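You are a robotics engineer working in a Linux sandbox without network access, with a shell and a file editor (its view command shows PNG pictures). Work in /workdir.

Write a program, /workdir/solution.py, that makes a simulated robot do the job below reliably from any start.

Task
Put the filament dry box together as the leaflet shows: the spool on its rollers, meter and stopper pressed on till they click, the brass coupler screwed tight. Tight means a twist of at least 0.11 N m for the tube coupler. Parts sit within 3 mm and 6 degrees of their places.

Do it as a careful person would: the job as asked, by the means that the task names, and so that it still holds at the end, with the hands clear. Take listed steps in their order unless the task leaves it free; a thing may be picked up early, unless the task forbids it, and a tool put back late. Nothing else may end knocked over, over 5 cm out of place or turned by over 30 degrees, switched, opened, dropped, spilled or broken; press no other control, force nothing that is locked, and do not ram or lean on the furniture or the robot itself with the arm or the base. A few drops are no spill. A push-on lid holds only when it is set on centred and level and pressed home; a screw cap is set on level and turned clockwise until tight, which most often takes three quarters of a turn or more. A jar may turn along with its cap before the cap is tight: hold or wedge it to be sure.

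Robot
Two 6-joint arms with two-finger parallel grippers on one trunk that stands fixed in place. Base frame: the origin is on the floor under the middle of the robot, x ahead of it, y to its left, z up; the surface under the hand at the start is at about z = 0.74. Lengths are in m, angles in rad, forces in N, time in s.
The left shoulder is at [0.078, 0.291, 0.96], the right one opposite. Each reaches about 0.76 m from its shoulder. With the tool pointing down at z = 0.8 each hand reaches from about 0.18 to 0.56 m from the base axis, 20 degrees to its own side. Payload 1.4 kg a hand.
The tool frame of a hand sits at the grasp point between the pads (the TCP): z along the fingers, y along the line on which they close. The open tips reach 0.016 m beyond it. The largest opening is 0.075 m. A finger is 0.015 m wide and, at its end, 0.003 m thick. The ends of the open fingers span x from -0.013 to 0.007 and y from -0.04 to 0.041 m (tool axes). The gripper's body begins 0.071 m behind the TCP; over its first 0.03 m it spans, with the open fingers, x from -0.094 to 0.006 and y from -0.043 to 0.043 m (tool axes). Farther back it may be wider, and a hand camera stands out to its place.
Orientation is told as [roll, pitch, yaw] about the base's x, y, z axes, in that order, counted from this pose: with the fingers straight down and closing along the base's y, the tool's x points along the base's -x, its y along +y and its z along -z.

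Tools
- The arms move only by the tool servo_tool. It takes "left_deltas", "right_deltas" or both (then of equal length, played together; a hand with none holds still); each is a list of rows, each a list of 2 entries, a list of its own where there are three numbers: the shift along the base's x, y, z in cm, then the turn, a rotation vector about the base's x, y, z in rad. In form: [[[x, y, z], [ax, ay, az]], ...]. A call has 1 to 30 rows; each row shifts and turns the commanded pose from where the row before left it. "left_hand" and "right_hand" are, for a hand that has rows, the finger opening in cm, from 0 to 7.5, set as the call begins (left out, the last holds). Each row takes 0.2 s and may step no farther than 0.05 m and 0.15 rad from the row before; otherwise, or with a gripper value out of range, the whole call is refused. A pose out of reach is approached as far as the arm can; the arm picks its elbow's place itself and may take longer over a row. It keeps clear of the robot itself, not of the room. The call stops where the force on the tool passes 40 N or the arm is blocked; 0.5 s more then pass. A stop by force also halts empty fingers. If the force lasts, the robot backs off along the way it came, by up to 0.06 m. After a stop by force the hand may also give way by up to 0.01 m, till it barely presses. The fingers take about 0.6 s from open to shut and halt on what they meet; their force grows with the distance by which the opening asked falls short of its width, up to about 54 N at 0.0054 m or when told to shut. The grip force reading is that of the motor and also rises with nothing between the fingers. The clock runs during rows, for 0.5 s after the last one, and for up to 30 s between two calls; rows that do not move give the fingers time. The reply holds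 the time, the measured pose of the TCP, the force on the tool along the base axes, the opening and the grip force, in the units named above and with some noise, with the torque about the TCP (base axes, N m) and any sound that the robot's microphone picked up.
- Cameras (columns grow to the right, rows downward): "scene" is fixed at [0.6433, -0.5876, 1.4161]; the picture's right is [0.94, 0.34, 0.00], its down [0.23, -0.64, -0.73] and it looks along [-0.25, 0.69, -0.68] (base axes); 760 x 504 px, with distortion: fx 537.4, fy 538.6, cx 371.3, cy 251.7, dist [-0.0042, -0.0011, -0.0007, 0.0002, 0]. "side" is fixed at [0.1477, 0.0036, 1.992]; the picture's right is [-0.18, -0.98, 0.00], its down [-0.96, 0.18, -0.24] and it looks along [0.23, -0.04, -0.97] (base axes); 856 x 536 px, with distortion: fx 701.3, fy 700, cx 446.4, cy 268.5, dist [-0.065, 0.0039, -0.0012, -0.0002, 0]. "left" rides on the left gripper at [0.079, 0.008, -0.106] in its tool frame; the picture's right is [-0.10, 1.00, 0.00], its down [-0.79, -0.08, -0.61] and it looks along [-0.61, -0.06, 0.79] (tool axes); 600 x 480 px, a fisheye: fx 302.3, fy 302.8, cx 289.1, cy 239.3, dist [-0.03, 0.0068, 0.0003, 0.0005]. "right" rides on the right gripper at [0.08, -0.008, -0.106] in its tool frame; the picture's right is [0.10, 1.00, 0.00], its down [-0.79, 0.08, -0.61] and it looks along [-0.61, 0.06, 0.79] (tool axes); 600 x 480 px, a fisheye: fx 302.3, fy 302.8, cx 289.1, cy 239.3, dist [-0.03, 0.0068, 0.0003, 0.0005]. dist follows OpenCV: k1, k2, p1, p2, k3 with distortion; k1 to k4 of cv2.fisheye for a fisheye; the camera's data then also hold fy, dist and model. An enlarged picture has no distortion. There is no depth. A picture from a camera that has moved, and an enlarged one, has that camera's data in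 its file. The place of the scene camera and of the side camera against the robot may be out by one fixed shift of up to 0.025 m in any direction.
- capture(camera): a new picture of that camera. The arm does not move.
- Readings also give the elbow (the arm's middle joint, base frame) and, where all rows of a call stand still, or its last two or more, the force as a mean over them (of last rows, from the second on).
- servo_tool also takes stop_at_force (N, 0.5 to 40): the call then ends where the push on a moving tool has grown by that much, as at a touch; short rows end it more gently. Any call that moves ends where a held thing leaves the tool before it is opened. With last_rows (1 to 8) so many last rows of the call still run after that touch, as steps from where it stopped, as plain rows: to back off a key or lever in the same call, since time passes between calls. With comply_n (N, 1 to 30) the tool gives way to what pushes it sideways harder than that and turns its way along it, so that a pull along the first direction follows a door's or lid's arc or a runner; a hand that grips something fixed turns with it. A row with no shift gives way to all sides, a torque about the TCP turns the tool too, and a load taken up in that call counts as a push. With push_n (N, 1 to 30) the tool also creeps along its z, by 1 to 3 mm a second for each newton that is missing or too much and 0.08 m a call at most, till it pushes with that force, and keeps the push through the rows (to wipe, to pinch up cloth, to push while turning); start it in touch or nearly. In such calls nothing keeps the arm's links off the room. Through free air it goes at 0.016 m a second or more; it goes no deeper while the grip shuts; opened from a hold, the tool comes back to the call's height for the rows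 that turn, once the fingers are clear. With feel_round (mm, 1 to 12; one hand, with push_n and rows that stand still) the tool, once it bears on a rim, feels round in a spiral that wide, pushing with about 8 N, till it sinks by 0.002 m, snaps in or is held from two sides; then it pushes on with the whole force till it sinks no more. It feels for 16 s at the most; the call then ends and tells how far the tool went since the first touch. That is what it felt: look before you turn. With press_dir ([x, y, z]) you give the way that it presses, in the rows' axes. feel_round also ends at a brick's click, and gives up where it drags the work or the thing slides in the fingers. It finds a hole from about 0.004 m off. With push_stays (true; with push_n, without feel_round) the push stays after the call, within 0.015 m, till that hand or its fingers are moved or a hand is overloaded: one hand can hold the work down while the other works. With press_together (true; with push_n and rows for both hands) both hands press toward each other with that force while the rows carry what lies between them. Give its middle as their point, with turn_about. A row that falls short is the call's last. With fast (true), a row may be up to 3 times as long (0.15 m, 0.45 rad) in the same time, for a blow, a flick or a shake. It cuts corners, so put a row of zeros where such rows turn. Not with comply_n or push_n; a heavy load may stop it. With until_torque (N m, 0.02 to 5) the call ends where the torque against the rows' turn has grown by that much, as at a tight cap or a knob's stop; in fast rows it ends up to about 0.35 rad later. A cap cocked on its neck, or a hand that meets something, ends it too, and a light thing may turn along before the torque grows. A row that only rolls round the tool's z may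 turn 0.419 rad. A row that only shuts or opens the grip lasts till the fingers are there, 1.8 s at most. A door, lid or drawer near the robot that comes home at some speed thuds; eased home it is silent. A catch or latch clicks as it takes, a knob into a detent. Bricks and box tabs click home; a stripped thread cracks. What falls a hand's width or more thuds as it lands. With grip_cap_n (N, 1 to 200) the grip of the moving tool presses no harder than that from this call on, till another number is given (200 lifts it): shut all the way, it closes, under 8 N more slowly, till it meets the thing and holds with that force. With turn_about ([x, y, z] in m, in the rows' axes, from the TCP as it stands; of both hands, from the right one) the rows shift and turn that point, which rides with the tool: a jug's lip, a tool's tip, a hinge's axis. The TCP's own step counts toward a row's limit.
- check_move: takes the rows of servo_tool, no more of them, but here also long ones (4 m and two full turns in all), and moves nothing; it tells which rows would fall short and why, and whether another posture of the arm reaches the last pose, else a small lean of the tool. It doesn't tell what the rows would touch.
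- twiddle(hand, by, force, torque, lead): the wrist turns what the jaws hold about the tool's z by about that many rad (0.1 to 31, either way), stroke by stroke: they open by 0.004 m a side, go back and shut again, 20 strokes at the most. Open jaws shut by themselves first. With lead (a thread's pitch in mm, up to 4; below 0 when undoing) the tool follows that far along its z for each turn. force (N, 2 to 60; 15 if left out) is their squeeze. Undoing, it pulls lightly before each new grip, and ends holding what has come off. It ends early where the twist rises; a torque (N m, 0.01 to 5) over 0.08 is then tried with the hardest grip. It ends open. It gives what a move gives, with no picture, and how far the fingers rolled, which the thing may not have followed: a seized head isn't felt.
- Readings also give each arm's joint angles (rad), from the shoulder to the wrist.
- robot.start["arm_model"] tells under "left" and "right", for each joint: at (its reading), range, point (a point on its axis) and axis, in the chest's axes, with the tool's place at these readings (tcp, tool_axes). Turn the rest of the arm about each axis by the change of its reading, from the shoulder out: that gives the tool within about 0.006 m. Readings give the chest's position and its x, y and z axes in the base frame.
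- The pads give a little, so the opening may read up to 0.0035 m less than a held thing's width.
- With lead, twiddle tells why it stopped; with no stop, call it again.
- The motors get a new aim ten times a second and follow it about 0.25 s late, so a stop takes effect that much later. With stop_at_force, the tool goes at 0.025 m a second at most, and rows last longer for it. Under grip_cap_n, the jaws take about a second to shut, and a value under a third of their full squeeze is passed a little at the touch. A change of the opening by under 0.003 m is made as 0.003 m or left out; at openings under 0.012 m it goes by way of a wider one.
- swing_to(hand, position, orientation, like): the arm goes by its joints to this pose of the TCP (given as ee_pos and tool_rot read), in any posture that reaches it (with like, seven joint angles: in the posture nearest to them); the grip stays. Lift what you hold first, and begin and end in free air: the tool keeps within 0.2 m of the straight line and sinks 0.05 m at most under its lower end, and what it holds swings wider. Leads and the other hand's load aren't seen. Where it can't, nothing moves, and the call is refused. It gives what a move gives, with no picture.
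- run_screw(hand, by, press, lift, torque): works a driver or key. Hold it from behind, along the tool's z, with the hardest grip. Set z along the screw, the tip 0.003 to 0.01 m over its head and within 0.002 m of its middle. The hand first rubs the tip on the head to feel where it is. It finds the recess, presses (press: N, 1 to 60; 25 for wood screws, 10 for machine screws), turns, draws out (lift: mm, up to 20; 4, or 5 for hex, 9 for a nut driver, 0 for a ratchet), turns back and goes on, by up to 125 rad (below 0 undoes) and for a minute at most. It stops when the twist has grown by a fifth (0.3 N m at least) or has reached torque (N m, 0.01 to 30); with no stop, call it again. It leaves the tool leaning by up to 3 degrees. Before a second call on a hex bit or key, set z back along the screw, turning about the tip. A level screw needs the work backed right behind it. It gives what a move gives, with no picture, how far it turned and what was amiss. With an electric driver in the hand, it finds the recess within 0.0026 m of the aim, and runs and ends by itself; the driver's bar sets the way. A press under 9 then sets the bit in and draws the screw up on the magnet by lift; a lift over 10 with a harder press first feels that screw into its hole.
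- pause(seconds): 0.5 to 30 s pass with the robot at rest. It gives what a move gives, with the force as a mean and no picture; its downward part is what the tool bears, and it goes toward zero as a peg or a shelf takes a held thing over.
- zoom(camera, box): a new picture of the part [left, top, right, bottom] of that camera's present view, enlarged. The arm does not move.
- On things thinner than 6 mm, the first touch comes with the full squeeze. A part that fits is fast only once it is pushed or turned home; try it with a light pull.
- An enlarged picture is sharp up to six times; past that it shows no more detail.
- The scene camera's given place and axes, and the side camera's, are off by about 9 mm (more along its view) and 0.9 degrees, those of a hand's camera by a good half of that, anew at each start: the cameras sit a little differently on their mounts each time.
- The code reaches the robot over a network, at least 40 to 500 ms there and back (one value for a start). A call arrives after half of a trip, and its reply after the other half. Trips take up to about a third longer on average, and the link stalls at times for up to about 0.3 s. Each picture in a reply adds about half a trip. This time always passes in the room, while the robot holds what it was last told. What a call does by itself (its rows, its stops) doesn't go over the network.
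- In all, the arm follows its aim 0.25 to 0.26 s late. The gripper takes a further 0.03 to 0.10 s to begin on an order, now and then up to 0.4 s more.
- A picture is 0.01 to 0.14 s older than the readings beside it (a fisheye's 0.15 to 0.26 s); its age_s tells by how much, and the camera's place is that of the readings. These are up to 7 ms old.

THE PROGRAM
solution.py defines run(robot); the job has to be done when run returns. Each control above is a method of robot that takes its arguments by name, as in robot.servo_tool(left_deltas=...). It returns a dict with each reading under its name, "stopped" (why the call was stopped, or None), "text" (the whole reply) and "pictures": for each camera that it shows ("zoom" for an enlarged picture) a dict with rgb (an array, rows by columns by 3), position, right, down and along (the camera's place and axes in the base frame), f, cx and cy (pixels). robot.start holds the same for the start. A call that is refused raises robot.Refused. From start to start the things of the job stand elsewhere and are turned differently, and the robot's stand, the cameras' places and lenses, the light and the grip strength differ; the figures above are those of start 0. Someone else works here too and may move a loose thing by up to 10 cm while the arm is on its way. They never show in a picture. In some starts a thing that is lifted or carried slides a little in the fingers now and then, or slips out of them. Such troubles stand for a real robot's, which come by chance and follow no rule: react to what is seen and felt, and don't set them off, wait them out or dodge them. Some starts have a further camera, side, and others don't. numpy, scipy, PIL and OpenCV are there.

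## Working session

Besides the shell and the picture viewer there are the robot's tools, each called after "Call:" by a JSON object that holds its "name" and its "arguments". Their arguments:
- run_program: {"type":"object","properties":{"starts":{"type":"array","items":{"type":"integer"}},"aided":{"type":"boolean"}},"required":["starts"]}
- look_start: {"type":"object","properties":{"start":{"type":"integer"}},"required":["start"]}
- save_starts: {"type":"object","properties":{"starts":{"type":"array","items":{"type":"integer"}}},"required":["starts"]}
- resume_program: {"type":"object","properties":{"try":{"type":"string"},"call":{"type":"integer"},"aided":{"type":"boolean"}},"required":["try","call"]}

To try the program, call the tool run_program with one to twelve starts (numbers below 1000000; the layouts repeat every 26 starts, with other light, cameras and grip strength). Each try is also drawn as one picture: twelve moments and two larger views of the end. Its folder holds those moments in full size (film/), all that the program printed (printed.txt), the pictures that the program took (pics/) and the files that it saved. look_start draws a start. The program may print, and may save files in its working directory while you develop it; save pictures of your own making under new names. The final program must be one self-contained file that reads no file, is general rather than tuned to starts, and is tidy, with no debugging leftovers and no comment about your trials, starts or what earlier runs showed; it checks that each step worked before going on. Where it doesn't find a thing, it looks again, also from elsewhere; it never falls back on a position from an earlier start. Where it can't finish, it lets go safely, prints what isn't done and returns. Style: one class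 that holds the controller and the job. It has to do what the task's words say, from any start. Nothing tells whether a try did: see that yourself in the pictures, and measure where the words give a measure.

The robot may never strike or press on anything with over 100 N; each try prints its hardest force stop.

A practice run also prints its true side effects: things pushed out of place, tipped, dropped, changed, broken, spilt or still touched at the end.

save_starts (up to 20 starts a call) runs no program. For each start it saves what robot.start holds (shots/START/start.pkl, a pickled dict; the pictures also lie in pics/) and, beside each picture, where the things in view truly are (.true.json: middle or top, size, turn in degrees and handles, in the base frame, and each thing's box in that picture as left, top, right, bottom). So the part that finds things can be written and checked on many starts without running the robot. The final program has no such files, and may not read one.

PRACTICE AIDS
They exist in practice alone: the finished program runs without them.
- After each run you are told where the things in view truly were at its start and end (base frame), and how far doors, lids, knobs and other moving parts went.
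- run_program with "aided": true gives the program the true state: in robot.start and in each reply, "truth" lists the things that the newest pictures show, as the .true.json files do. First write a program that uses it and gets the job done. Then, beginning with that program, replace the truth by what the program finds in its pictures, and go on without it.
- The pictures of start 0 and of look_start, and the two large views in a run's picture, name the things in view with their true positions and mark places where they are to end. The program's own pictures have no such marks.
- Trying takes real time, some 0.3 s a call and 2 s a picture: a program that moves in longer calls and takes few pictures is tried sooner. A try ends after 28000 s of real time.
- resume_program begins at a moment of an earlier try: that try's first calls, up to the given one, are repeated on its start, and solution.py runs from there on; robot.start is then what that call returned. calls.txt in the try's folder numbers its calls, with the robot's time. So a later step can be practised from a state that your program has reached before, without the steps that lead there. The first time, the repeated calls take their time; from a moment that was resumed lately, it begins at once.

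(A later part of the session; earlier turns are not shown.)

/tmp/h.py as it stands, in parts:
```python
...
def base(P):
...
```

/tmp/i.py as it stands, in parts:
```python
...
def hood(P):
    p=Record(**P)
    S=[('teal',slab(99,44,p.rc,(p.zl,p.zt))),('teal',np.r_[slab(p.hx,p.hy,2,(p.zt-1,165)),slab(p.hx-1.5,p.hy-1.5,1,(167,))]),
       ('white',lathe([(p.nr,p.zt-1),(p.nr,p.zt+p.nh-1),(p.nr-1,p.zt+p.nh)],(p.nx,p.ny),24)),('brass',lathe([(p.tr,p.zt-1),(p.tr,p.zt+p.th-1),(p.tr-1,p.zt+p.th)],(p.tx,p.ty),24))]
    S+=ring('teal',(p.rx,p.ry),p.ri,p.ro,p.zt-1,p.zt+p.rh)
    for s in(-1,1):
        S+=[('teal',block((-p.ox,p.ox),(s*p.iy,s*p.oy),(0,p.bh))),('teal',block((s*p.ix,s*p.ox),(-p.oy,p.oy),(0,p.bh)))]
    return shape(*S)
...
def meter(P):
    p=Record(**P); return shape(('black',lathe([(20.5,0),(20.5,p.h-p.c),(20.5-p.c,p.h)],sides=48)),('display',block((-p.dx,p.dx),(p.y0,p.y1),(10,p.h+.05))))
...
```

Call:
{"name": "run_program", "arguments": {"starts": [197,198,199,200,201,202,203,204,205,206]}}

```text
start 197: the program ran to its end; ended at 1503 s after 700 calls; force stops 0; side effects: none; picture: runs/055_start197/film.png
truly, at the start (base frame, m): roller base middle [0.44, 0.0, 0.76], turned -90.0 degrees; spool roller middle [0.442, -0.322, 0.75], turned -63.0 degrees; desiccant cartridge middle [0.534, 0.032, 0.775], turned -9.0 degrees; spool roller middle [0.351, -0.333, 0.75], turned 102.0 degrees; desiccant cartridge middle [0.343, -0.105, 0.775], turned 134.0 degrees; sample spool middle [0.49, -0.2, 0.809], turned -90.0 degrees; clear hood middle [0.478, 0.206, 0.829], turned -5.0 degrees; humidity meter middle [0.246, 0.175, 0.752], turned -99.0 degrees; outlet stopper middle [0.267, 0.098, 0.754], turned 20.0 degrees; tube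 coupler middle [0.391, 0.294, 0.752], turned -23.0 degrees; roller rest middle [0.334, -0.195, 0.752], turned -90.0 degrees; dry box kit board middle [0.41, 0.0, 0.743], turned -90.0 degrees; spool cradle middle [0.49, -0.2, 0.753], turned -90.0 degrees; folded blue t-shirt middle [0.405, 0.445, 0.771], turned -89.0 degrees; folded blue t-shirt middle [0.415, 0.45, 0.75], turned -91.0 degrees
truly, at the end (base frame, m): roller base middle [0.439, -0.003, 0.76], turned -91.0 degrees; spool roller middle [0.441, 0.034, 0.768], turned 89.0 degrees; desiccant cartridge middle [0.438, -0.081, 0.783], turned -90.0 degrees; spool roller middle [0.439, -0.039, 0.768], turned 89.0 degrees; desiccant cartridge middle [0.441, 0.075, 0.783], turned 89.0 degrees; sample spool middle [0.438, -0.002, 0.825], turned -91.0 degrees; clear hood middle [0.439, -0.003, 0.837], turned 89.0 degrees; humidity meter middle [0.438, -0.065, 0.905], turned 89.0 degrees; outlet stopper middle [0.462, 0.043, 0.905], turned 40.0 degrees; tube coupler middle [0.425, 0.073, 0.906], turned 176.0 degrees; folded blue t-shirt middle [0.405, 0.445, 0.771], turned -89.0 degrees; blue t-shirt middle [0.438, -0.499, 0.777], its own corners (two of the hem, then the upper outer ends) [[0.414, -0.528, 0.745], [0.425, -0.469, 0.745], [0.408, -0.41, 0.745], [0.484, -0.545, 0.745]], the middle of its top edge [0.452, -0.472, 0.804], 19% lying open; folded blue t-shirt middle [0.415, 0.45, 0.75], turned -91.0 degrees; shirt basket middle [0.43, -0.49, 0.77], turned -90.0 degrees; roller rest middle [0.334, -0.196, 0.752], turned -90.0 degrees; spool cradle middle [0.49, -0.201, 0.753], turned -90.0 degrees
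Trying again: the fingers don't come to rest at the hood.
The dry box is put together.

start 198: the program ran to its end; ended at 1880 s after 978 calls; force stops 0; side effects: none; picture: runs/055_start198/film.png
truly, at the start (base frame, m): roller base middle [0.475, -0.106, 0.76], turned -89.0 degrees; spool roller middle [0.372, -0.274, 0.759], turned -89.0 degrees; desiccant cartridge middle [0.344, -0.153, 0.775], turned 2.0 degrees; spool roller middle [0.369, -0.411, 0.754], turned 160.0 degrees; desiccant cartridge middle [0.323, -0.009, 0.775], turned 170.0 degrees; sample spool middle [0.561, -0.437, 0.795], turned 13.0 degrees; clear hood middle [0.466, 0.099, 0.829], turned 1.0 degrees; humidity meter middle [0.57, -0.157, 0.754], turned 127.0 degrees; outlet stopper middle [0.606, -0.048, 0.748], turned 92.0 degrees; tube coupler middle [0.297, -0.126, 0.755], turned -143.0 degrees; roller rest middle [0.373, -0.303, 0.752], turned -89.0 degrees; blue t-shirt middle [0.488, -0.602, 0.776], its own corners (two of the hem, then the upper outer ends) [[0.464, -0.63, 0.745], [0.475, -0.571, 0.745], [0.459, -0.512, 0.745], [0.534, -0.647, 0.745]], the middle of its top edge [0.502, -0.576, 0.804], 19% lying open; shirt basket middle [0.48, -0.592, 0.77], turned -90.0 degrees; dry box kit board middle [0.445, -0.106, 0.743], turned -89.0 degrees; folded blue t-shirt middle [0.455, 0.345, 0.771], turned -89.0 degrees; spool cradle middle [0.529, -0.305, 0.753], turned -89.0 degrees
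truly, at the end (base frame, m): roller base middle [0.479, -0.108, 0.76], turned -90.0 degrees; spool roller middle [0.48, -0.072, 0.768], turned -90.0 degrees; desiccant cartridge middle [0.479, -0.186, 0.783], turned -89.0 degrees; spool roller middle [0.478, -0.144, 0.768], turned 90.0 degrees; desiccant cartridge middle [0.479, -0.031, 0.783], turned 90.0 degrees; sample spool middle [0.478, -0.108, 0.825], turned 90.0 degrees; clear hood middle [0.479, -0.109, 0.837], turned -90.0 degrees; humidity meter middle [0.48, -0.047, 0.905], turned -90.0 degrees; outlet stopper middle [0.457, -0.155, 0.905], turned 50.0 degrees; tube coupler middle [0.495, -0.185, 0.906], turned -100.0 degrees; roller rest middle [0.38, -0.311, 0.752], turned -89.0 degrees; folded blue t-shirt middle [0.455, 0.345, 0.771], turned -89.0 degrees; blue t-shirt middle [0.488, -0.603, 0.776], its own corners (two of the hem, then the upper outer ends) [[0.464, -0.631, 0.745], [0.475, -0.572, 0.745], [0.46, -0.512, 0.745], [0.534, -0.648, 0.745]], the middle of its top edge [0.502, -0.576, 0.804], 19% lying open; shirt basket middle [0.481, -0.593, 0.77], turned -91.0 degrees; folded blue t-shirt middle [0.465, 0.35, 0.75], turned -91.0 degrees; spool cradle middle [0.53, -0.305, 0.753], turned -89.0 degrees
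Trying again: the roller 1 was missed by the fingers.
Trying again: the coupler slipped out of the fingers.
The dry box is put together.

start 199: the program ran to its end; ended at 1344 s after 662 calls; force stops 0; side effects: none; picture: runs/055_start199/film.png
truly, at the start (base frame, m): roller base middle [0.446, -0.18, 0.76], turned -88.0 degrees; spool roller middle [0.422, -0.343, 0.756], turned 164.0 degrees; desiccant cartridge middle [0.25, -0.247, 0.772], turned -54.0 degrees; spool roller middle [0.376, -0.48, 0.753], turned 15.0 degrees; desiccant cartridge middle [0.538, -0.094, 0.775], turned -155.0 degrees; sample spool middle [0.504, -0.378, 0.809], turned -88.0 degrees; clear hood middle [0.433, 0.025, 0.829], turned 2.0 degrees; humidity meter middle [0.254, 0.059, 0.753], turned -87.0 degrees; outlet stopper middle [0.273, -0.125, 0.754], turned -75.0 degrees; tube coupler middle [0.505, -0.044, 0.755], turned 76.0 degrees; roller rest middle [0.347, -0.378, 0.752], turned -88.0 degrees; dry box kit board middle [0.416, -0.181, 0.743], turned -88.0 degrees; spool cradle middle [0.504, -0.378, 0.753], turned -88.0 degrees; folded blue t-shirt middle [0.405, 0.295, 0.771], turned -89.0 degrees; folded blue t-shirt middle [0.415, 0.299, 0.75], turned -91.0 degrees; blue t-shirt middle [0.438, -0.649, 0.777], its own corners (two of the hem, then the upper outer ends) [[0.414, -0.678, 0.745], [0.425, -0.619, 0.745], [0.408, -0.56, 0.745], [0.484, -0.695, 0.745]], the middle of its top edge [0.452, -0.622, 0.804], 19% lying open
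truly, at the end (base frame, m): roller base middle [0.446, -0.179, 0.76], turned -90.0 degrees; spool roller middle [0.447, -0.215, 0.768], turned -90.0 degrees; desiccant cartridge middle [0.446, -0.102, 0.783], turned -90.0 degrees; spool roller middle [0.447, -0.142, 0.768], turned -90.0 degrees; desiccant cartridge middle [0.447, -0.256, 0.783], turned 91.0 degrees; sample spool middle [0.445, -0.179, 0.825], turned -90.0 degrees; clear hood middle [0.446, -0.179, 0.837], turned -90.0 degrees; humidity meter middle [0.447, -0.117, 0.905], turned -91.0 degrees; outlet stopper middle [0.424, -0.225, 0.905], turned -47.0 degrees; tube coupler middle [0.462, -0.255, 0.906], turned 59.0 degrees; roller rest middle [0.347, -0.378, 0.752], turned -88.0 degrees; blue t-shirt middle [0.438, -0.649, 0.777], its own corners (two of the hem, then the upper outer ends) [[0.414, -0.678, 0.745], [0.425, -0.619, 0.745], [0.408, -0.56, 0.745], [0.484, -0.695, 0.745]], the middle of its top edge [0.452, -0.622, 0.804], 19% lying open; shirt basket middle [0.43, -0.64, 0.77], turned -90.0 degrees; folded blue t-shirt middle [0.405, 0.295, 0.771], turned -89.0 degrees; folded blue t-shirt middle [0.415, 0.299, 0.75], turned -91.0 degrees; spool cradle middle [0.504, -0.378, 0.753], turned -88.0 degrees
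The dry box is put together.

start 200: the program ran to its end; ended at 1386 s after 720 calls; force stops 0; side effects: none; picture: runs/055_start200/film.png
truly, at the start (base frame, m): roller base middle [0.402, 0.027, 0.76], turned 175.0 degrees; spool roller middle [0.351, -0.209, 0.756], turned -4.0 degrees; desiccant cartridge middle [0.261, -0.117, 0.775], turned 136.0 degrees; spool roller middle [0.235, -0.319, 0.754], turned -3.0 degrees; desiccant cartridge middle [0.246, 0.076, 0.775], turned 35.0 degrees; sample spool middle [0.423, -0.366, 0.8], turned 85.0 degrees; clear hood middle [0.376, 0.171, 0.829], turned -2.0 degrees; humidity meter middle [0.222, 0.158, 0.754], turned 165.0 degrees; outlet stopper middle [0.433, 0.237, 0.754], turned -61.0 degrees; tube coupler middle [0.222, 0.231, 0.755], turned 73.0 degrees; dry box kit board middle [0.345, -0.034, 0.743], turned -92.0 degrees; folded blue t-shirt middle [0.355, 0.395, 0.771], turned -89.0 degrees; roller rest middle [0.264, -0.226, 0.752], turned -92.0 degrees; folded blue t-shirt middle [0.365, 0.399, 0.75], turned -91.0 degrees; spool cradle middle [0.42, -0.236, 0.753], turned -92.0 degrees; dry box leaflet middle [0.678, -0.029, 0.873], turned -82.0 degrees
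truly, at the end (base frame, m): roller base middle [0.402, 0.023, 0.76], turned 173.0 degrees; spool roller middle [0.438, 0.02, 0.768], turned -7.0 degrees; desiccant cartridge middle [0.324, 0.033, 0.783], turned -7.0 degrees; spool roller middle [0.366, 0.028, 0.768], turned -7.0 degrees; desiccant cartridge middle [0.48, 0.013, 0.783], turned -7.0 degrees; sample spool middle [0.402, 0.024, 0.825], turned 173.0 degrees; clear hood middle [0.402, 0.023, 0.837], turned -8.0 degrees; humidity meter middle [0.34, 0.032, 0.905], turned -8.0 degrees; outlet stopper middle [0.444, -0.005, 0.905], turned -129.0 degrees; tube coupler middle [0.479, 0.029, 0.906], turned 97.0 degrees; folded blue t-shirt middle [0.355, 0.395, 0.771], turned -89.0 degrees; blue t-shirt middle [0.388, -0.553, 0.776], its own corners (two of the hem, then the upper outer ends) [[0.364, -0.581, 0.745], [0.375, -0.522, 0.745], [0.359, -0.463, 0.745], [0.433, -0.598, 0.745]], the middle of its top edge [0.402, -0.526, 0.804], 19% lying open; folded blue t-shirt middle [0.365, 0.399, 0.75], turned -91.0 degrees; shirt basket middle [0.38, -0.543, 0.77], turned -91.0 degrees; roller rest middle [0.264, -0.227, 0.752], turned -92.0 degrees; spool cradle middle [0.419, -0.237, 0.753], turned -92.0 degrees
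Trying again: the meter was missed by the fingers.
The dry box is put together.

start 201: the program ran to its end; ended at 1301 s after 718 calls; force stops 0; side effects: none; picture: runs/055_start201/film.png
truly, at the start (base frame, m): roller base middle [0.385, -0.014, 0.76], turned -76.0 degrees; spool roller middle [0.284, -0.216, 0.759], turned -90.0 degrees; desiccant cartridge middle [0.5, 0.052, 0.775], turned 99.0 degrees; spool roller middle [0.284, -0.276, 0.759], turned -90.0 degrees; desiccant cartridge middle [0.483, -0.123, 0.775], turned -1.0 degrees; sample spool middle [0.366, -0.37, 0.8], turned -90.0 degrees; clear hood middle [0.385, 0.155, 0.829], turned 0.0 degrees; humidity meter middle [0.205, -0.308, 0.753], turned 30.0 degrees; outlet stopper middle [0.366, 0.233, 0.754], turned -3.0 degrees; tube coupler middle [0.314, 0.242, 0.753], turned 152.0 degrees; blue t-shirt middle [0.388, -0.554, 0.776], its own corners (two of the hem, then the upper outer ends) [[0.364, -0.583, 0.745], [0.374, -0.524, 0.745], [0.358, -0.465, 0.745], [0.434, -0.599, 0.745]], the middle of its top edge [0.402, -0.527, 0.803], 19% lying open; shirt basket middle [0.38, -0.545, 0.77], turned -90.0 degrees; dry box kit board middle [0.36, -0.05, 0.743], turned -90.0 degrees; folded blue t-shirt middle [0.355, 0.395, 0.771], turned -89.0 degrees; roller rest middle [0.284, -0.245, 0.752], turned -90.0 degrees; folded blue t-shirt middle [0.365, 0.399, 0.75], turned -91.0 degrees
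truly, at the end (base frame, m): roller base middle [0.379, -0.014, 0.76], turned -78.0 degrees; spool roller middle [0.386, -0.049, 0.768], turned -78.0 degrees; desiccant cartridge middle [0.362, 0.063, 0.783], turned 102.0 degrees; spool roller middle [0.371, 0.022, 0.768], turned -78.0 degrees; desiccant cartridge middle [0.396, -0.089, 0.783], turned -78.0 degrees; sample spool middle [0.378, -0.014, 0.825], turned -78.0 degrees; clear hood middle [0.379, -0.013, 0.837], turned 102.0 degrees; humidity meter middle [0.391, -0.074, 0.905], turned 102.0 degrees; outlet stopper middle [0.391, 0.036, 0.905], turned 66.0 degrees; tube coupler middle [0.347, 0.058, 0.906], turned 32.0 degrees; blue t-shirt middle [0.388, -0.554, 0.776], its own corners (two of the hem, then the upper outer ends) [[0.364, -0.583, 0.745], [0.374, -0.524, 0.745], [0.358, -0.465, 0.745], [0.434, -0.599, 0.745]], the middle of its top edge [0.402, -0.527, 0.803], 19% lying open; folded blue t-shirt middle [0.356, 0.396, 0.771], turned -89.0 degrees; shirt basket middle [0.38, -0.545, 0.77], turned -90.0 degrees; folded blue t-shirt middle [0.366, 0.4, 0.75], turned -91.0 degrees; roller rest middle [0.284, -0.247, 0.752], turned -90.0 degrees; spool cradle middle [0.44, -0.25, 0.753], turned -90.0 degrees
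Trying again: the roller 1 was missed by the fingers.
The dry box is put together.

start 202: the program ran to its end; ended at 1267 s after 747 calls; force stops 0; side effects: none; picture: runs/055_start202/film.png
truly, at the start (base frame, m): roller base middle [0.48, -0.106, 0.76], turned -92.0 degrees; spool roller middle [0.369, -0.269, 0.759], turned -92.0 degrees; desiccant cartridge middle [0.35, 0.109, 0.775], turned -103.0 degrees; spool roller middle [0.354, -0.332, 0.758], turned 1.0 degrees; desiccant cartridge middle [0.362, -0.065, 0.775], turned 97.0 degrees; sample spool middle [0.511, -0.415, 0.802], turned 126.0 degrees; clear hood middle [0.512, 0.091, 0.829], turned 3.0 degrees; humidity meter middle [0.591, -0.174, 0.754], turned 176.0 degrees; outlet stopper middle [0.282, 0.003, 0.748], turned -91.0 degrees; tube coupler middle [0.323, 0.037, 0.755], turned 88.0 degrees; roller rest middle [0.368, -0.298, 0.752], turned -92.0 degrees; blue t-shirt middle [0.488, -0.602, 0.776], its own corners (two of the hem, then the upper outer ends) [[0.464, -0.629, 0.745], [0.475, -0.571, 0.745], [0.459, -0.511, 0.745], [0.534, -0.646, 0.745]], the middle of its top edge [0.502, -0.576, 0.804], 19% lying open; shirt basket middle [0.48, -0.591, 0.77], turned -90.0 degrees; dry box kit board middle [0.45, -0.105, 0.743], turned -92.0 degrees; folded blue t-shirt middle [0.455, 0.345, 0.771], turned -89.0 degrees; folded blue t-shirt middle [0.465, 0.35, 0.75], turned -91.0 degrees
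truly, at the end (base frame, m): roller base middle [0.48, -0.109, 0.76], turned -92.0 degrees; spool roller middle [0.482, -0.072, 0.768], turned -92.0 degrees; desiccant cartridge middle [0.482, -0.031, 0.783], turned 88.0 degrees; spool roller middle [0.479, -0.145, 0.768], turned 88.0 degrees; desiccant cartridge middle [0.478, -0.187, 0.783], turned 88.0 degrees; sample spool middle [0.479, -0.109, 0.825], turned -92.0 degrees; clear hood middle [0.48, -0.109, 0.837], turned -93.0 degrees; humidity meter middle [0.483, -0.047, 0.905], turned -94.0 degrees; outlet stopper middle [0.456, -0.154, 0.905], turned -97.0 degrees; tube coupler middle [0.492, -0.186, 0.906], turned 26.0 degrees; blue t-shirt middle [0.488, -0.602, 0.776], its own corners (two of the hem, then the upper outer ends) [[0.464, -0.629, 0.745], [0.475, -0.571, 0.745], [0.459, -0.511, 0.745], [0.534, -0.647, 0.745]], the middle of its top edge [0.502, -0.576, 0.804], 19% lying open; folded blue t-shirt middle [0.455, 0.345, 0.771], turned -89.0 degrees; roller rest middle [0.368, -0.299, 0.752], turned -92.0 degrees; shirt basket middle [0.48, -0.591, 0.77], turned -90.0 degrees; folded blue t-shirt middle [0.465, 0.35, 0.75], turned -91.0 degrees; spool cradle middle [0.526, -0.291, 0.753], turned -96.0 degrees
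The dry box is put together.

start 203: the program ran to its end; ended at 1149 s after 627 calls; force stops 0; side effects: none; picture: runs/055_start203/film.png
truly, at the start (base frame, m): roller base middle [0.44, -0.1, 0.76], turned -90.0 degrees; spool roller middle [0.399, -0.392, 0.753], turned -137.0 degrees; desiccant cartridge middle [0.556, -0.291, 0.775], turned 9.0 degrees; spool roller middle [0.341, -0.395, 0.754], turned -15.0 degrees; desiccant cartridge middle [0.527, -0.128, 0.775], turned 83.0 degrees; sample spool middle [0.49, -0.3, 0.809], turned -90.0 degrees; clear hood middle [0.435, 0.105, 0.829], turned 0.0 degrees; humidity meter middle [0.271, -0.029, 0.754], turned 150.0 degrees; outlet stopper middle [0.246, 0.089, 0.748], turned -123.0 degrees; tube coupler middle [0.457, 0.034, 0.755], turned -18.0 degrees; roller rest middle [0.334, -0.295, 0.752], turned -90.0 degrees; dry box kit board middle [0.41, -0.1, 0.743], turned -90.0 degrees; spool cradle middle [0.49, -0.3, 0.753], turned -90.0 degrees; folded blue t-shirt middle [0.405, 0.345, 0.771], turned -89.0 degrees; folded blue t-shirt middle [0.415, 0.349, 0.75], turned -91.0 degrees; dry box leaflet middle [0.705, -0.175, 0.873], turned -89.0 degrees
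truly, at the end (base frame, m): roller base middle [0.443, -0.102, 0.76], turned -96.0 degrees; spool roller middle [0.44, -0.138, 0.768], turned -96.0 degrees; desiccant cartridge middle [0.45, -0.024, 0.783], turned 84.0 degrees; spool roller middle [0.447, -0.065, 0.768], turned -96.0 degrees; desiccant cartridge middle [0.436, -0.179, 0.783], turned 84.0 degrees; sample spool middle [0.442, -0.101, 0.825], turned 84.0 degrees; clear hood middle [0.443, -0.102, 0.837], turned -96.0 degrees; humidity meter middle [0.45, -0.04, 0.905], turned -95.0 degrees; outlet stopper middle [0.416, -0.146, 0.905], turned -8.0 degrees; tube coupler middle [0.451, -0.179, 0.906], turned 85.0 degrees; blue t-shirt middle [0.438, -0.599, 0.777], its own corners (two of the hem, then the upper outer ends) [[0.414, -0.628, 0.745], [0.425, -0.569, 0.745], [0.408, -0.51, 0.745], [0.484, -0.645, 0.745]], the middle of its top edge [0.452, -0.572, 0.804], 19% lying open; shirt basket middle [0.43, -0.59, 0.77], turned -90.0 degrees; folded blue t-shirt middle [0.405, 0.345, 0.771], turned -89.0 degrees; roller rest middle [0.334, -0.295, 0.752], turned -90.0 degrees; folded blue t-shirt middle [0.415, 0.349, 0.75], turned -91.0 degrees; spool cradle middle [0.49, -0.3, 0.753], turned -90.0 degrees
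Trying again: the right arm was stopped (out of reach).
The dry box is put together.

start 204: the program ran to its end; ended at 1540 s after 748 calls; force stops 0; side effects: none; picture: runs/055_start204/film.png
truly, at the start (base frame, m): roller base middle [0.454, -0.125, 0.76], turned -9.0 degrees; spool roller middle [0.293, -0.439, 0.753], turned 31.0 degrees; desiccant cartridge middle [0.493, -0.251, 0.775], turned 121.0 degrees; spool roller middle [0.427, -0.488, 0.75], turned 90.0 degrees; desiccant cartridge middle [0.248, -0.145, 0.775], turned -4.0 degrees; sample spool middle [0.463, -0.358, 0.809], turned -93.0 degrees; clear hood middle [0.442, 0.056, 0.829], turned 54.0 degrees; humidity meter middle [0.394, -0.293, 0.754], turned -98.0 degrees; outlet stopper middle [0.264, -0.271, 0.754], turned -121.0 degrees; tube coupler middle [0.306, 0.072, 0.755], turned 162.0 degrees; roller rest middle [0.308, -0.345, 0.752], turned -93.0 degrees; dry box kit board middle [0.393, -0.154, 0.743], turned -93.0 degrees; spool cradle middle [0.463, -0.358, 0.753], turned -93.0 degrees; folded blue t-shirt middle [0.405, 0.295, 0.771], turned -89.0 degrees; folded blue t-shirt middle [0.415, 0.3, 0.75], turned -91.0 degrees; blue t-shirt middle [0.438, -0.649, 0.777], its own corners (two of the hem, then the upper outer ends) [[0.414, -0.678, 0.745], [0.425, -0.619, 0.745], [0.408, -0.56, 0.745], [0.484, -0.695, 0.745]], the middle of its top edge [0.452, -0.622, 0.804], 19% lying open
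truly, at the end (base frame, m): roller base middle [0.454, -0.128, 0.76], turned -11.0 degrees; spool roller middle [0.49, -0.134, 0.768], turned 169.0 degrees; desiccant cartridge middle [0.531, -0.143, 0.783], turned -11.0 degrees; spool roller middle [0.418, -0.12, 0.768], turned 169.0 degrees; desiccant cartridge middle [0.378, -0.114, 0.783], turned -11.0 degrees; sample spool middle [0.454, -0.129, 0.825], turned -11.0 degrees; clear hood middle [0.455, -0.128, 0.837], turned -12.0 degrees; humidity meter middle [0.394, -0.116, 0.905], turned -12.0 degrees; outlet stopper middle [0.495, -0.159, 0.905], turned -137.0 degrees; tube coupler middle [0.532, -0.128, 0.906], turned 132.0 degrees; roller rest middle [0.307, -0.346, 0.752], turned -93.0 degrees; blue t-shirt middle [0.438, -0.649, 0.777], its own corners (two of the hem, then the upper outer ends) [[0.414, -0.678, 0.745], [0.425, -0.619, 0.745], [0.408, -0.56, 0.745], [0.484, -0.695, 0.745]], the middle of its top edge [0.452, -0.622, 0.804], 19% lying open; shirt basket middle [0.43, -0.64, 0.77], turned -90.0 degrees; folded blue t-shirt middle [0.405, 0.295, 0.771], turned -89.0 degrees; folded blue t-shirt middle [0.415, 0.3, 0.75], turned -91.0 degrees; spool cradle middle [0.463, -0.359, 0.753], turned -93.0 degrees
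Trying again: the cartridge 2 slipped out of the fingers.
The dry box is put together.

start 205: the program ran to its end; ended at 1545 s after 763 calls; force stops 0; side effects: none; picture: runs/055_start205/film.png
truly, at the start (base frame, m): roller base middle [0.39, -0.061, 0.76], turned -91.0 degrees; spool roller middle [0.417, -0.367, 0.75], turned -80.0 degrees; desiccant cartridge middle [0.489, -0.076, 0.775], turned -81.0 degrees; spool roller middle [0.288, -0.326, 0.756], turned 70.0 degrees; desiccant cartridge middle [0.226, 0.114, 0.775], turned -66.0 degrees; sample spool middle [0.437, -0.262, 0.809], turned -91.0 degrees; clear hood middle [0.411, 0.138, 0.829], turned -162.0 degrees; humidity meter middle [0.226, 0.005, 0.754], turned 9.0 degrees; outlet stopper middle [0.195, -0.201, 0.748], turned -89.0 degrees; tube coupler middle [0.237, 0.197, 0.755], turned 130.0 degrees; roller rest middle [0.281, -0.254, 0.752], turned -91.0 degrees; dry box kit board middle [0.36, -0.06, 0.743], turned -91.0 degrees; spool cradle middle [0.437, -0.262, 0.753], turned -91.0 degrees; folded blue t-shirt middle [0.355, 0.395, 0.771], turned -89.0 degrees; dry box leaflet middle [0.644, -0.132, 0.873], turned -90.0 degrees; folded blue t-shirt middle [0.365, 0.4, 0.75], turned -91.0 degrees
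truly, at the end (base frame, m): roller base middle [0.396, -0.059, 0.76], turned -93.0 degrees; spool roller middle [0.394, -0.095, 0.768], turned -93.0 degrees; desiccant cartridge middle [0.391, -0.137, 0.783], turned -94.0 degrees; spool roller middle [0.398, -0.022, 0.768], turned 87.0 degrees; desiccant cartridge middle [0.401, 0.018, 0.783], turned -93.0 degrees; sample spool middle [0.394, -0.059, 0.825], turned -93.0 degrees; clear hood middle [0.396, -0.059, 0.837], turned -94.0 degrees; humidity meter middle [0.4, 0.003, 0.905], turned -94.0 degrees; outlet stopper middle [0.371, -0.104, 0.905], turned -178.0 degrees; tube coupler middle [0.407, -0.136, 0.906], turned 105.0 degrees; blue t-shirt middle [0.388, -0.549, 0.777], its own corners (two of the hem, then the upper outer ends) [[0.364, -0.578, 0.745], [0.375, -0.519, 0.745], [0.358, -0.46, 0.745], [0.434, -0.595, 0.745]], the middle of its top edge [0.402, -0.522, 0.804], 19% lying open; shirt basket middle [0.38, -0.54, 0.77], turned -90.0 degrees; folded blue t-shirt middle [0.355, 0.395, 0.771], turned -89.0 degrees; folded blue t-shirt middle [0.365, 0.4, 0.75], turned -91.0 degrees; roller rest middle [0.281, -0.254, 0.752], turned -91.0 degrees; spool cradle middle [0.437, -0.262, 0.753], turned -91.0 degrees
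Trying again: the stopper lies otherwise than it seemed.
Trying again: the left arm was stopped (out of reach).
Trying again: the left arm was stopped (out of reach).
The dry box is put together.

start 206: the program ran to its end; ended at 1552 s after 828 calls; force stops 0; side effects: none; picture: runs/055_start206/film.png
truly, at the start (base frame, m): roller base middle [0.486, -0.096, 0.76], turned -89.0 degrees; spool roller middle [0.349, -0.379, 0.754], turned -11.0 degrees; desiccant cartridge middle [0.583, -0.195, 0.775], turned -86.0 degrees; spool roller middle [0.456, -0.325, 0.756], turned 98.0 degrees; desiccant cartridge middle [0.378, -0.149, 0.775], turned 7.0 degrees; sample spool middle [0.538, -0.295, 0.809], turned -89.0 degrees; clear hood middle [0.515, 0.112, 0.829], turned 160.0 degrees; humidity meter middle [0.594, -0.077, 0.754], turned -95.0 degrees; outlet stopper middle [0.361, 0.102, 0.754], turned -73.0 degrees; tube coupler middle [0.293, 0.119, 0.752], turned 135.0 degrees; roller rest middle [0.382, -0.292, 0.752], turned -89.0 degrees; blue t-shirt middle [0.488, -0.599, 0.777], its own corners (two of the hem, then the upper outer ends) [[0.464, -0.628, 0.745], [0.475, -0.569, 0.745], [0.458, -0.51, 0.745], [0.534, -0.645, 0.745]], the middle of its top edge [0.502, -0.572, 0.804], 19% lying open; shirt basket middle [0.48, -0.59, 0.77], turned -90.0 degrees; dry box kit board middle [0.456, -0.096, 0.743], turned -89.0 degrees; folded blue t-shirt middle [0.455, 0.345, 0.771], turned -89.0 degrees; folded blue t-shirt middle [0.465, 0.349, 0.75], turned -91.0 degrees
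truly, at the end (base frame, m): roller base middle [0.474, -0.068, 0.76], turned -93.0 degrees; spool roller middle [0.473, -0.104, 0.768], turned -93.0 degrees; desiccant cartridge middle [0.471, -0.145, 0.783], turned -93.0 degrees; spool roller middle [0.477, -0.031, 0.768], turned -93.0 degrees; desiccant cartridge middle [0.478, 0.01, 0.783], turned -93.0 degrees; sample spool middle [0.474, -0.068, 0.825], turned -93.0 degrees; clear hood middle [0.474, -0.067, 0.837], turned 87.0 degrees; humidity meter middle [0.471, -0.129, 0.905], turned 87.0 degrees; outlet stopper middle [0.498, -0.022, 0.905], turned -33.0 degrees; tube coupler middle [0.462, 0.01, 0.906], turned -55.0 degrees; folded blue t-shirt middle [0.455, 0.345, 0.771], turned -89.0 degrees; blue t-shirt middle [0.488, -0.599, 0.777], its own corners (two of the hem, then the upper outer ends) [[0.464, -0.628, 0.745], [0.475, -0.569, 0.745], [0.458, -0.51, 0.745], [0.534, -0.645, 0.745]], the middle of its top edge [0.502, -0.572, 0.804], 19% lying open; roller rest middle [0.382, -0.292, 0.752], turned -89.0 degrees; shirt basket middle [0.48, -0.59, 0.77], turned -90.0 degrees; folded blue t-shirt middle [0.465, 0.349, 0.75], turned -91.0 degrees; spool cradle middle [0.541, -0.296, 0.753], turned -88.0 degrees
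Trying again: the roller 2 is not where it was.
Trying again: the base is not where it was.
Trying again: the base was not found.
The dry box is put together.
```

```bash
cd /workdir; cmp solution.py bak/final_055.py && cmp solution.py runs/055_start197/solution.py && echo "solution.py is the file that ran in 055"; grep -nE "open\(|pickle|truth|/workdir|start [0-9]|TODO" solution.py; grep -c "^class .*Job" solution.py
python3 - <<'E'
import numpy as np
# true end poses from the run's reply: base(x,y,yaw), rollers, cartridges, spool, hood(x,y,yaw), meter(x,y,yaw), stopper, coupler
R={197:((439,-3,-91),(441,34),(439,-39),(438,-81),(441,75),(438,-2),(439,-3,89),(438,-65,89),(462,43),(425,73)),
198:((479,-108,-90),(480,-72),(478,-144),(479,-186),(479,-31),(478,-108),(479,-109,-90),(480,-47,-90),(457,-155),(495,-185)),
199:((446,-179,-90),(447,-215),(447,-142),(446,-102),(447,-256),(445,-179),(446,-179,-90),(447,-117,-91),(424,-225),(462,-255)),
200:((402,23,173),(438,20),(366,28),(324,33),(480,13),(402,24),(402,23,-8),(340,32,-8),(444,-5),(479,29)),
201:((379,-14,-78),(386,-49),(371,22),(362,63),(396,-89),(378,-14),(379,-13,102),(391,-74,102),(391,36),(347,58)),
202:((480,-109,-92),(482,-72),(479,-145),(482,-31),(478,-187),(479,-109),(480,-109,-93),(483,-47,-94),(456,-154),(492,-186)),
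203:((443,-102,-96),(440,-138),(447,-65),(450,-24),(436,-179),(442,-101),(443,-102,-96),(450,-40,-95),(416,-146),(451,-179)),
204:((454,-128,-11),(490,-134),(418,-120),(531,-143),(378,-114),(454,-129),(455,-128,-12),(394,-116,-12),(495,-159),(532,-128)),
205:((396,-59,-93),(394,-95),(398,-22),(391,-137),(401,18),(394,-59),(396,-59,-94),(400,3,-94),(371,-104),(407,-136)),
206:((474,-68,-93),(473,-104),(477,-31),(471,-145),(478,10),(474,-68),(474,-67,87),(471,-129,87),(498,-22),(462,10))}
def loc(f,p):
    a=np.radians(f[2]); d=np.subtract(p[:2],f[:2]); return np.array([np.cos(a)*d[0]+np.sin(a)*d[1],-np.sin(a)*d[0]+np.cos(a)*d[1]])
for s,(b,r1,r2,c1,c2,sp,h,m,st,co) in R.items():
    e=[np.hypot(abs(loc(b,p)[0])-x,loc(b,p)[1]) for p,x in((r1,36),(r2,36),(c1,78),(c2,78),(sp,0),(h,0))]
    e+=[np.linalg.norm(loc(h,p)-q) for p,q in((m,(-62,0)),(st,(46,-22)),(co,(76,16)))]
    print(s,'worst offset %.1f mm'%max(e),'hood/base %d deg'%((h[2]-b[2]+90)%180-90),'meter/hood %d deg'%((m[2]-h[2]+180)%360-180))
E
```

```text
solution.py is the file that ran in 055
1
197 worst offset 1.7 mm hood/base 0 deg meter/hood 0 deg
198 worst offset 1.0 mm hood/base 0 deg meter/hood 0 deg
199 worst offset 1.4 mm hood/base 0 deg meter/hood -1 deg
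200 worst offset 1.4 mm hood/base -1 deg meter/hood 0 deg
201 worst offset 1.5 mm hood/base 0 deg meter/hood 0 deg
202 worst offset 1.3 mm hood/base -1 deg meter/hood -1 deg
203 worst offset 1.4 mm hood/base 0 deg meter/hood 1 deg
204 worst offset 1.3 mm hood/base -1 deg meter/hood 0 deg
205 worst offset 2.0 mm hood/base -1 deg meter/hood 0 deg
206 worst offset 1.5 mm hood/base 0 deg meter/hood 0 deg
```

View /workdir/runs/055_start206/film.png

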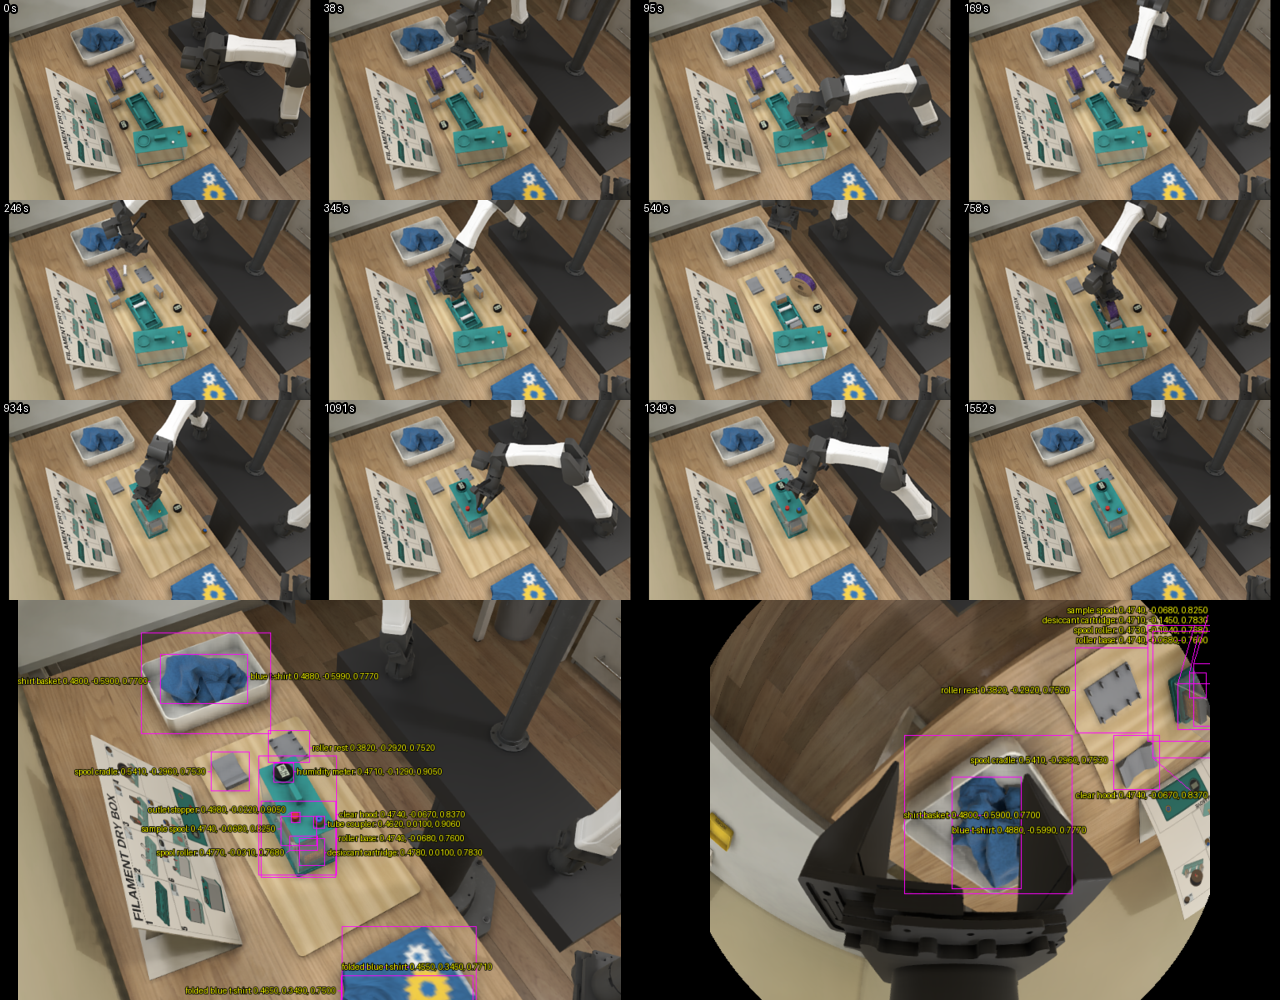

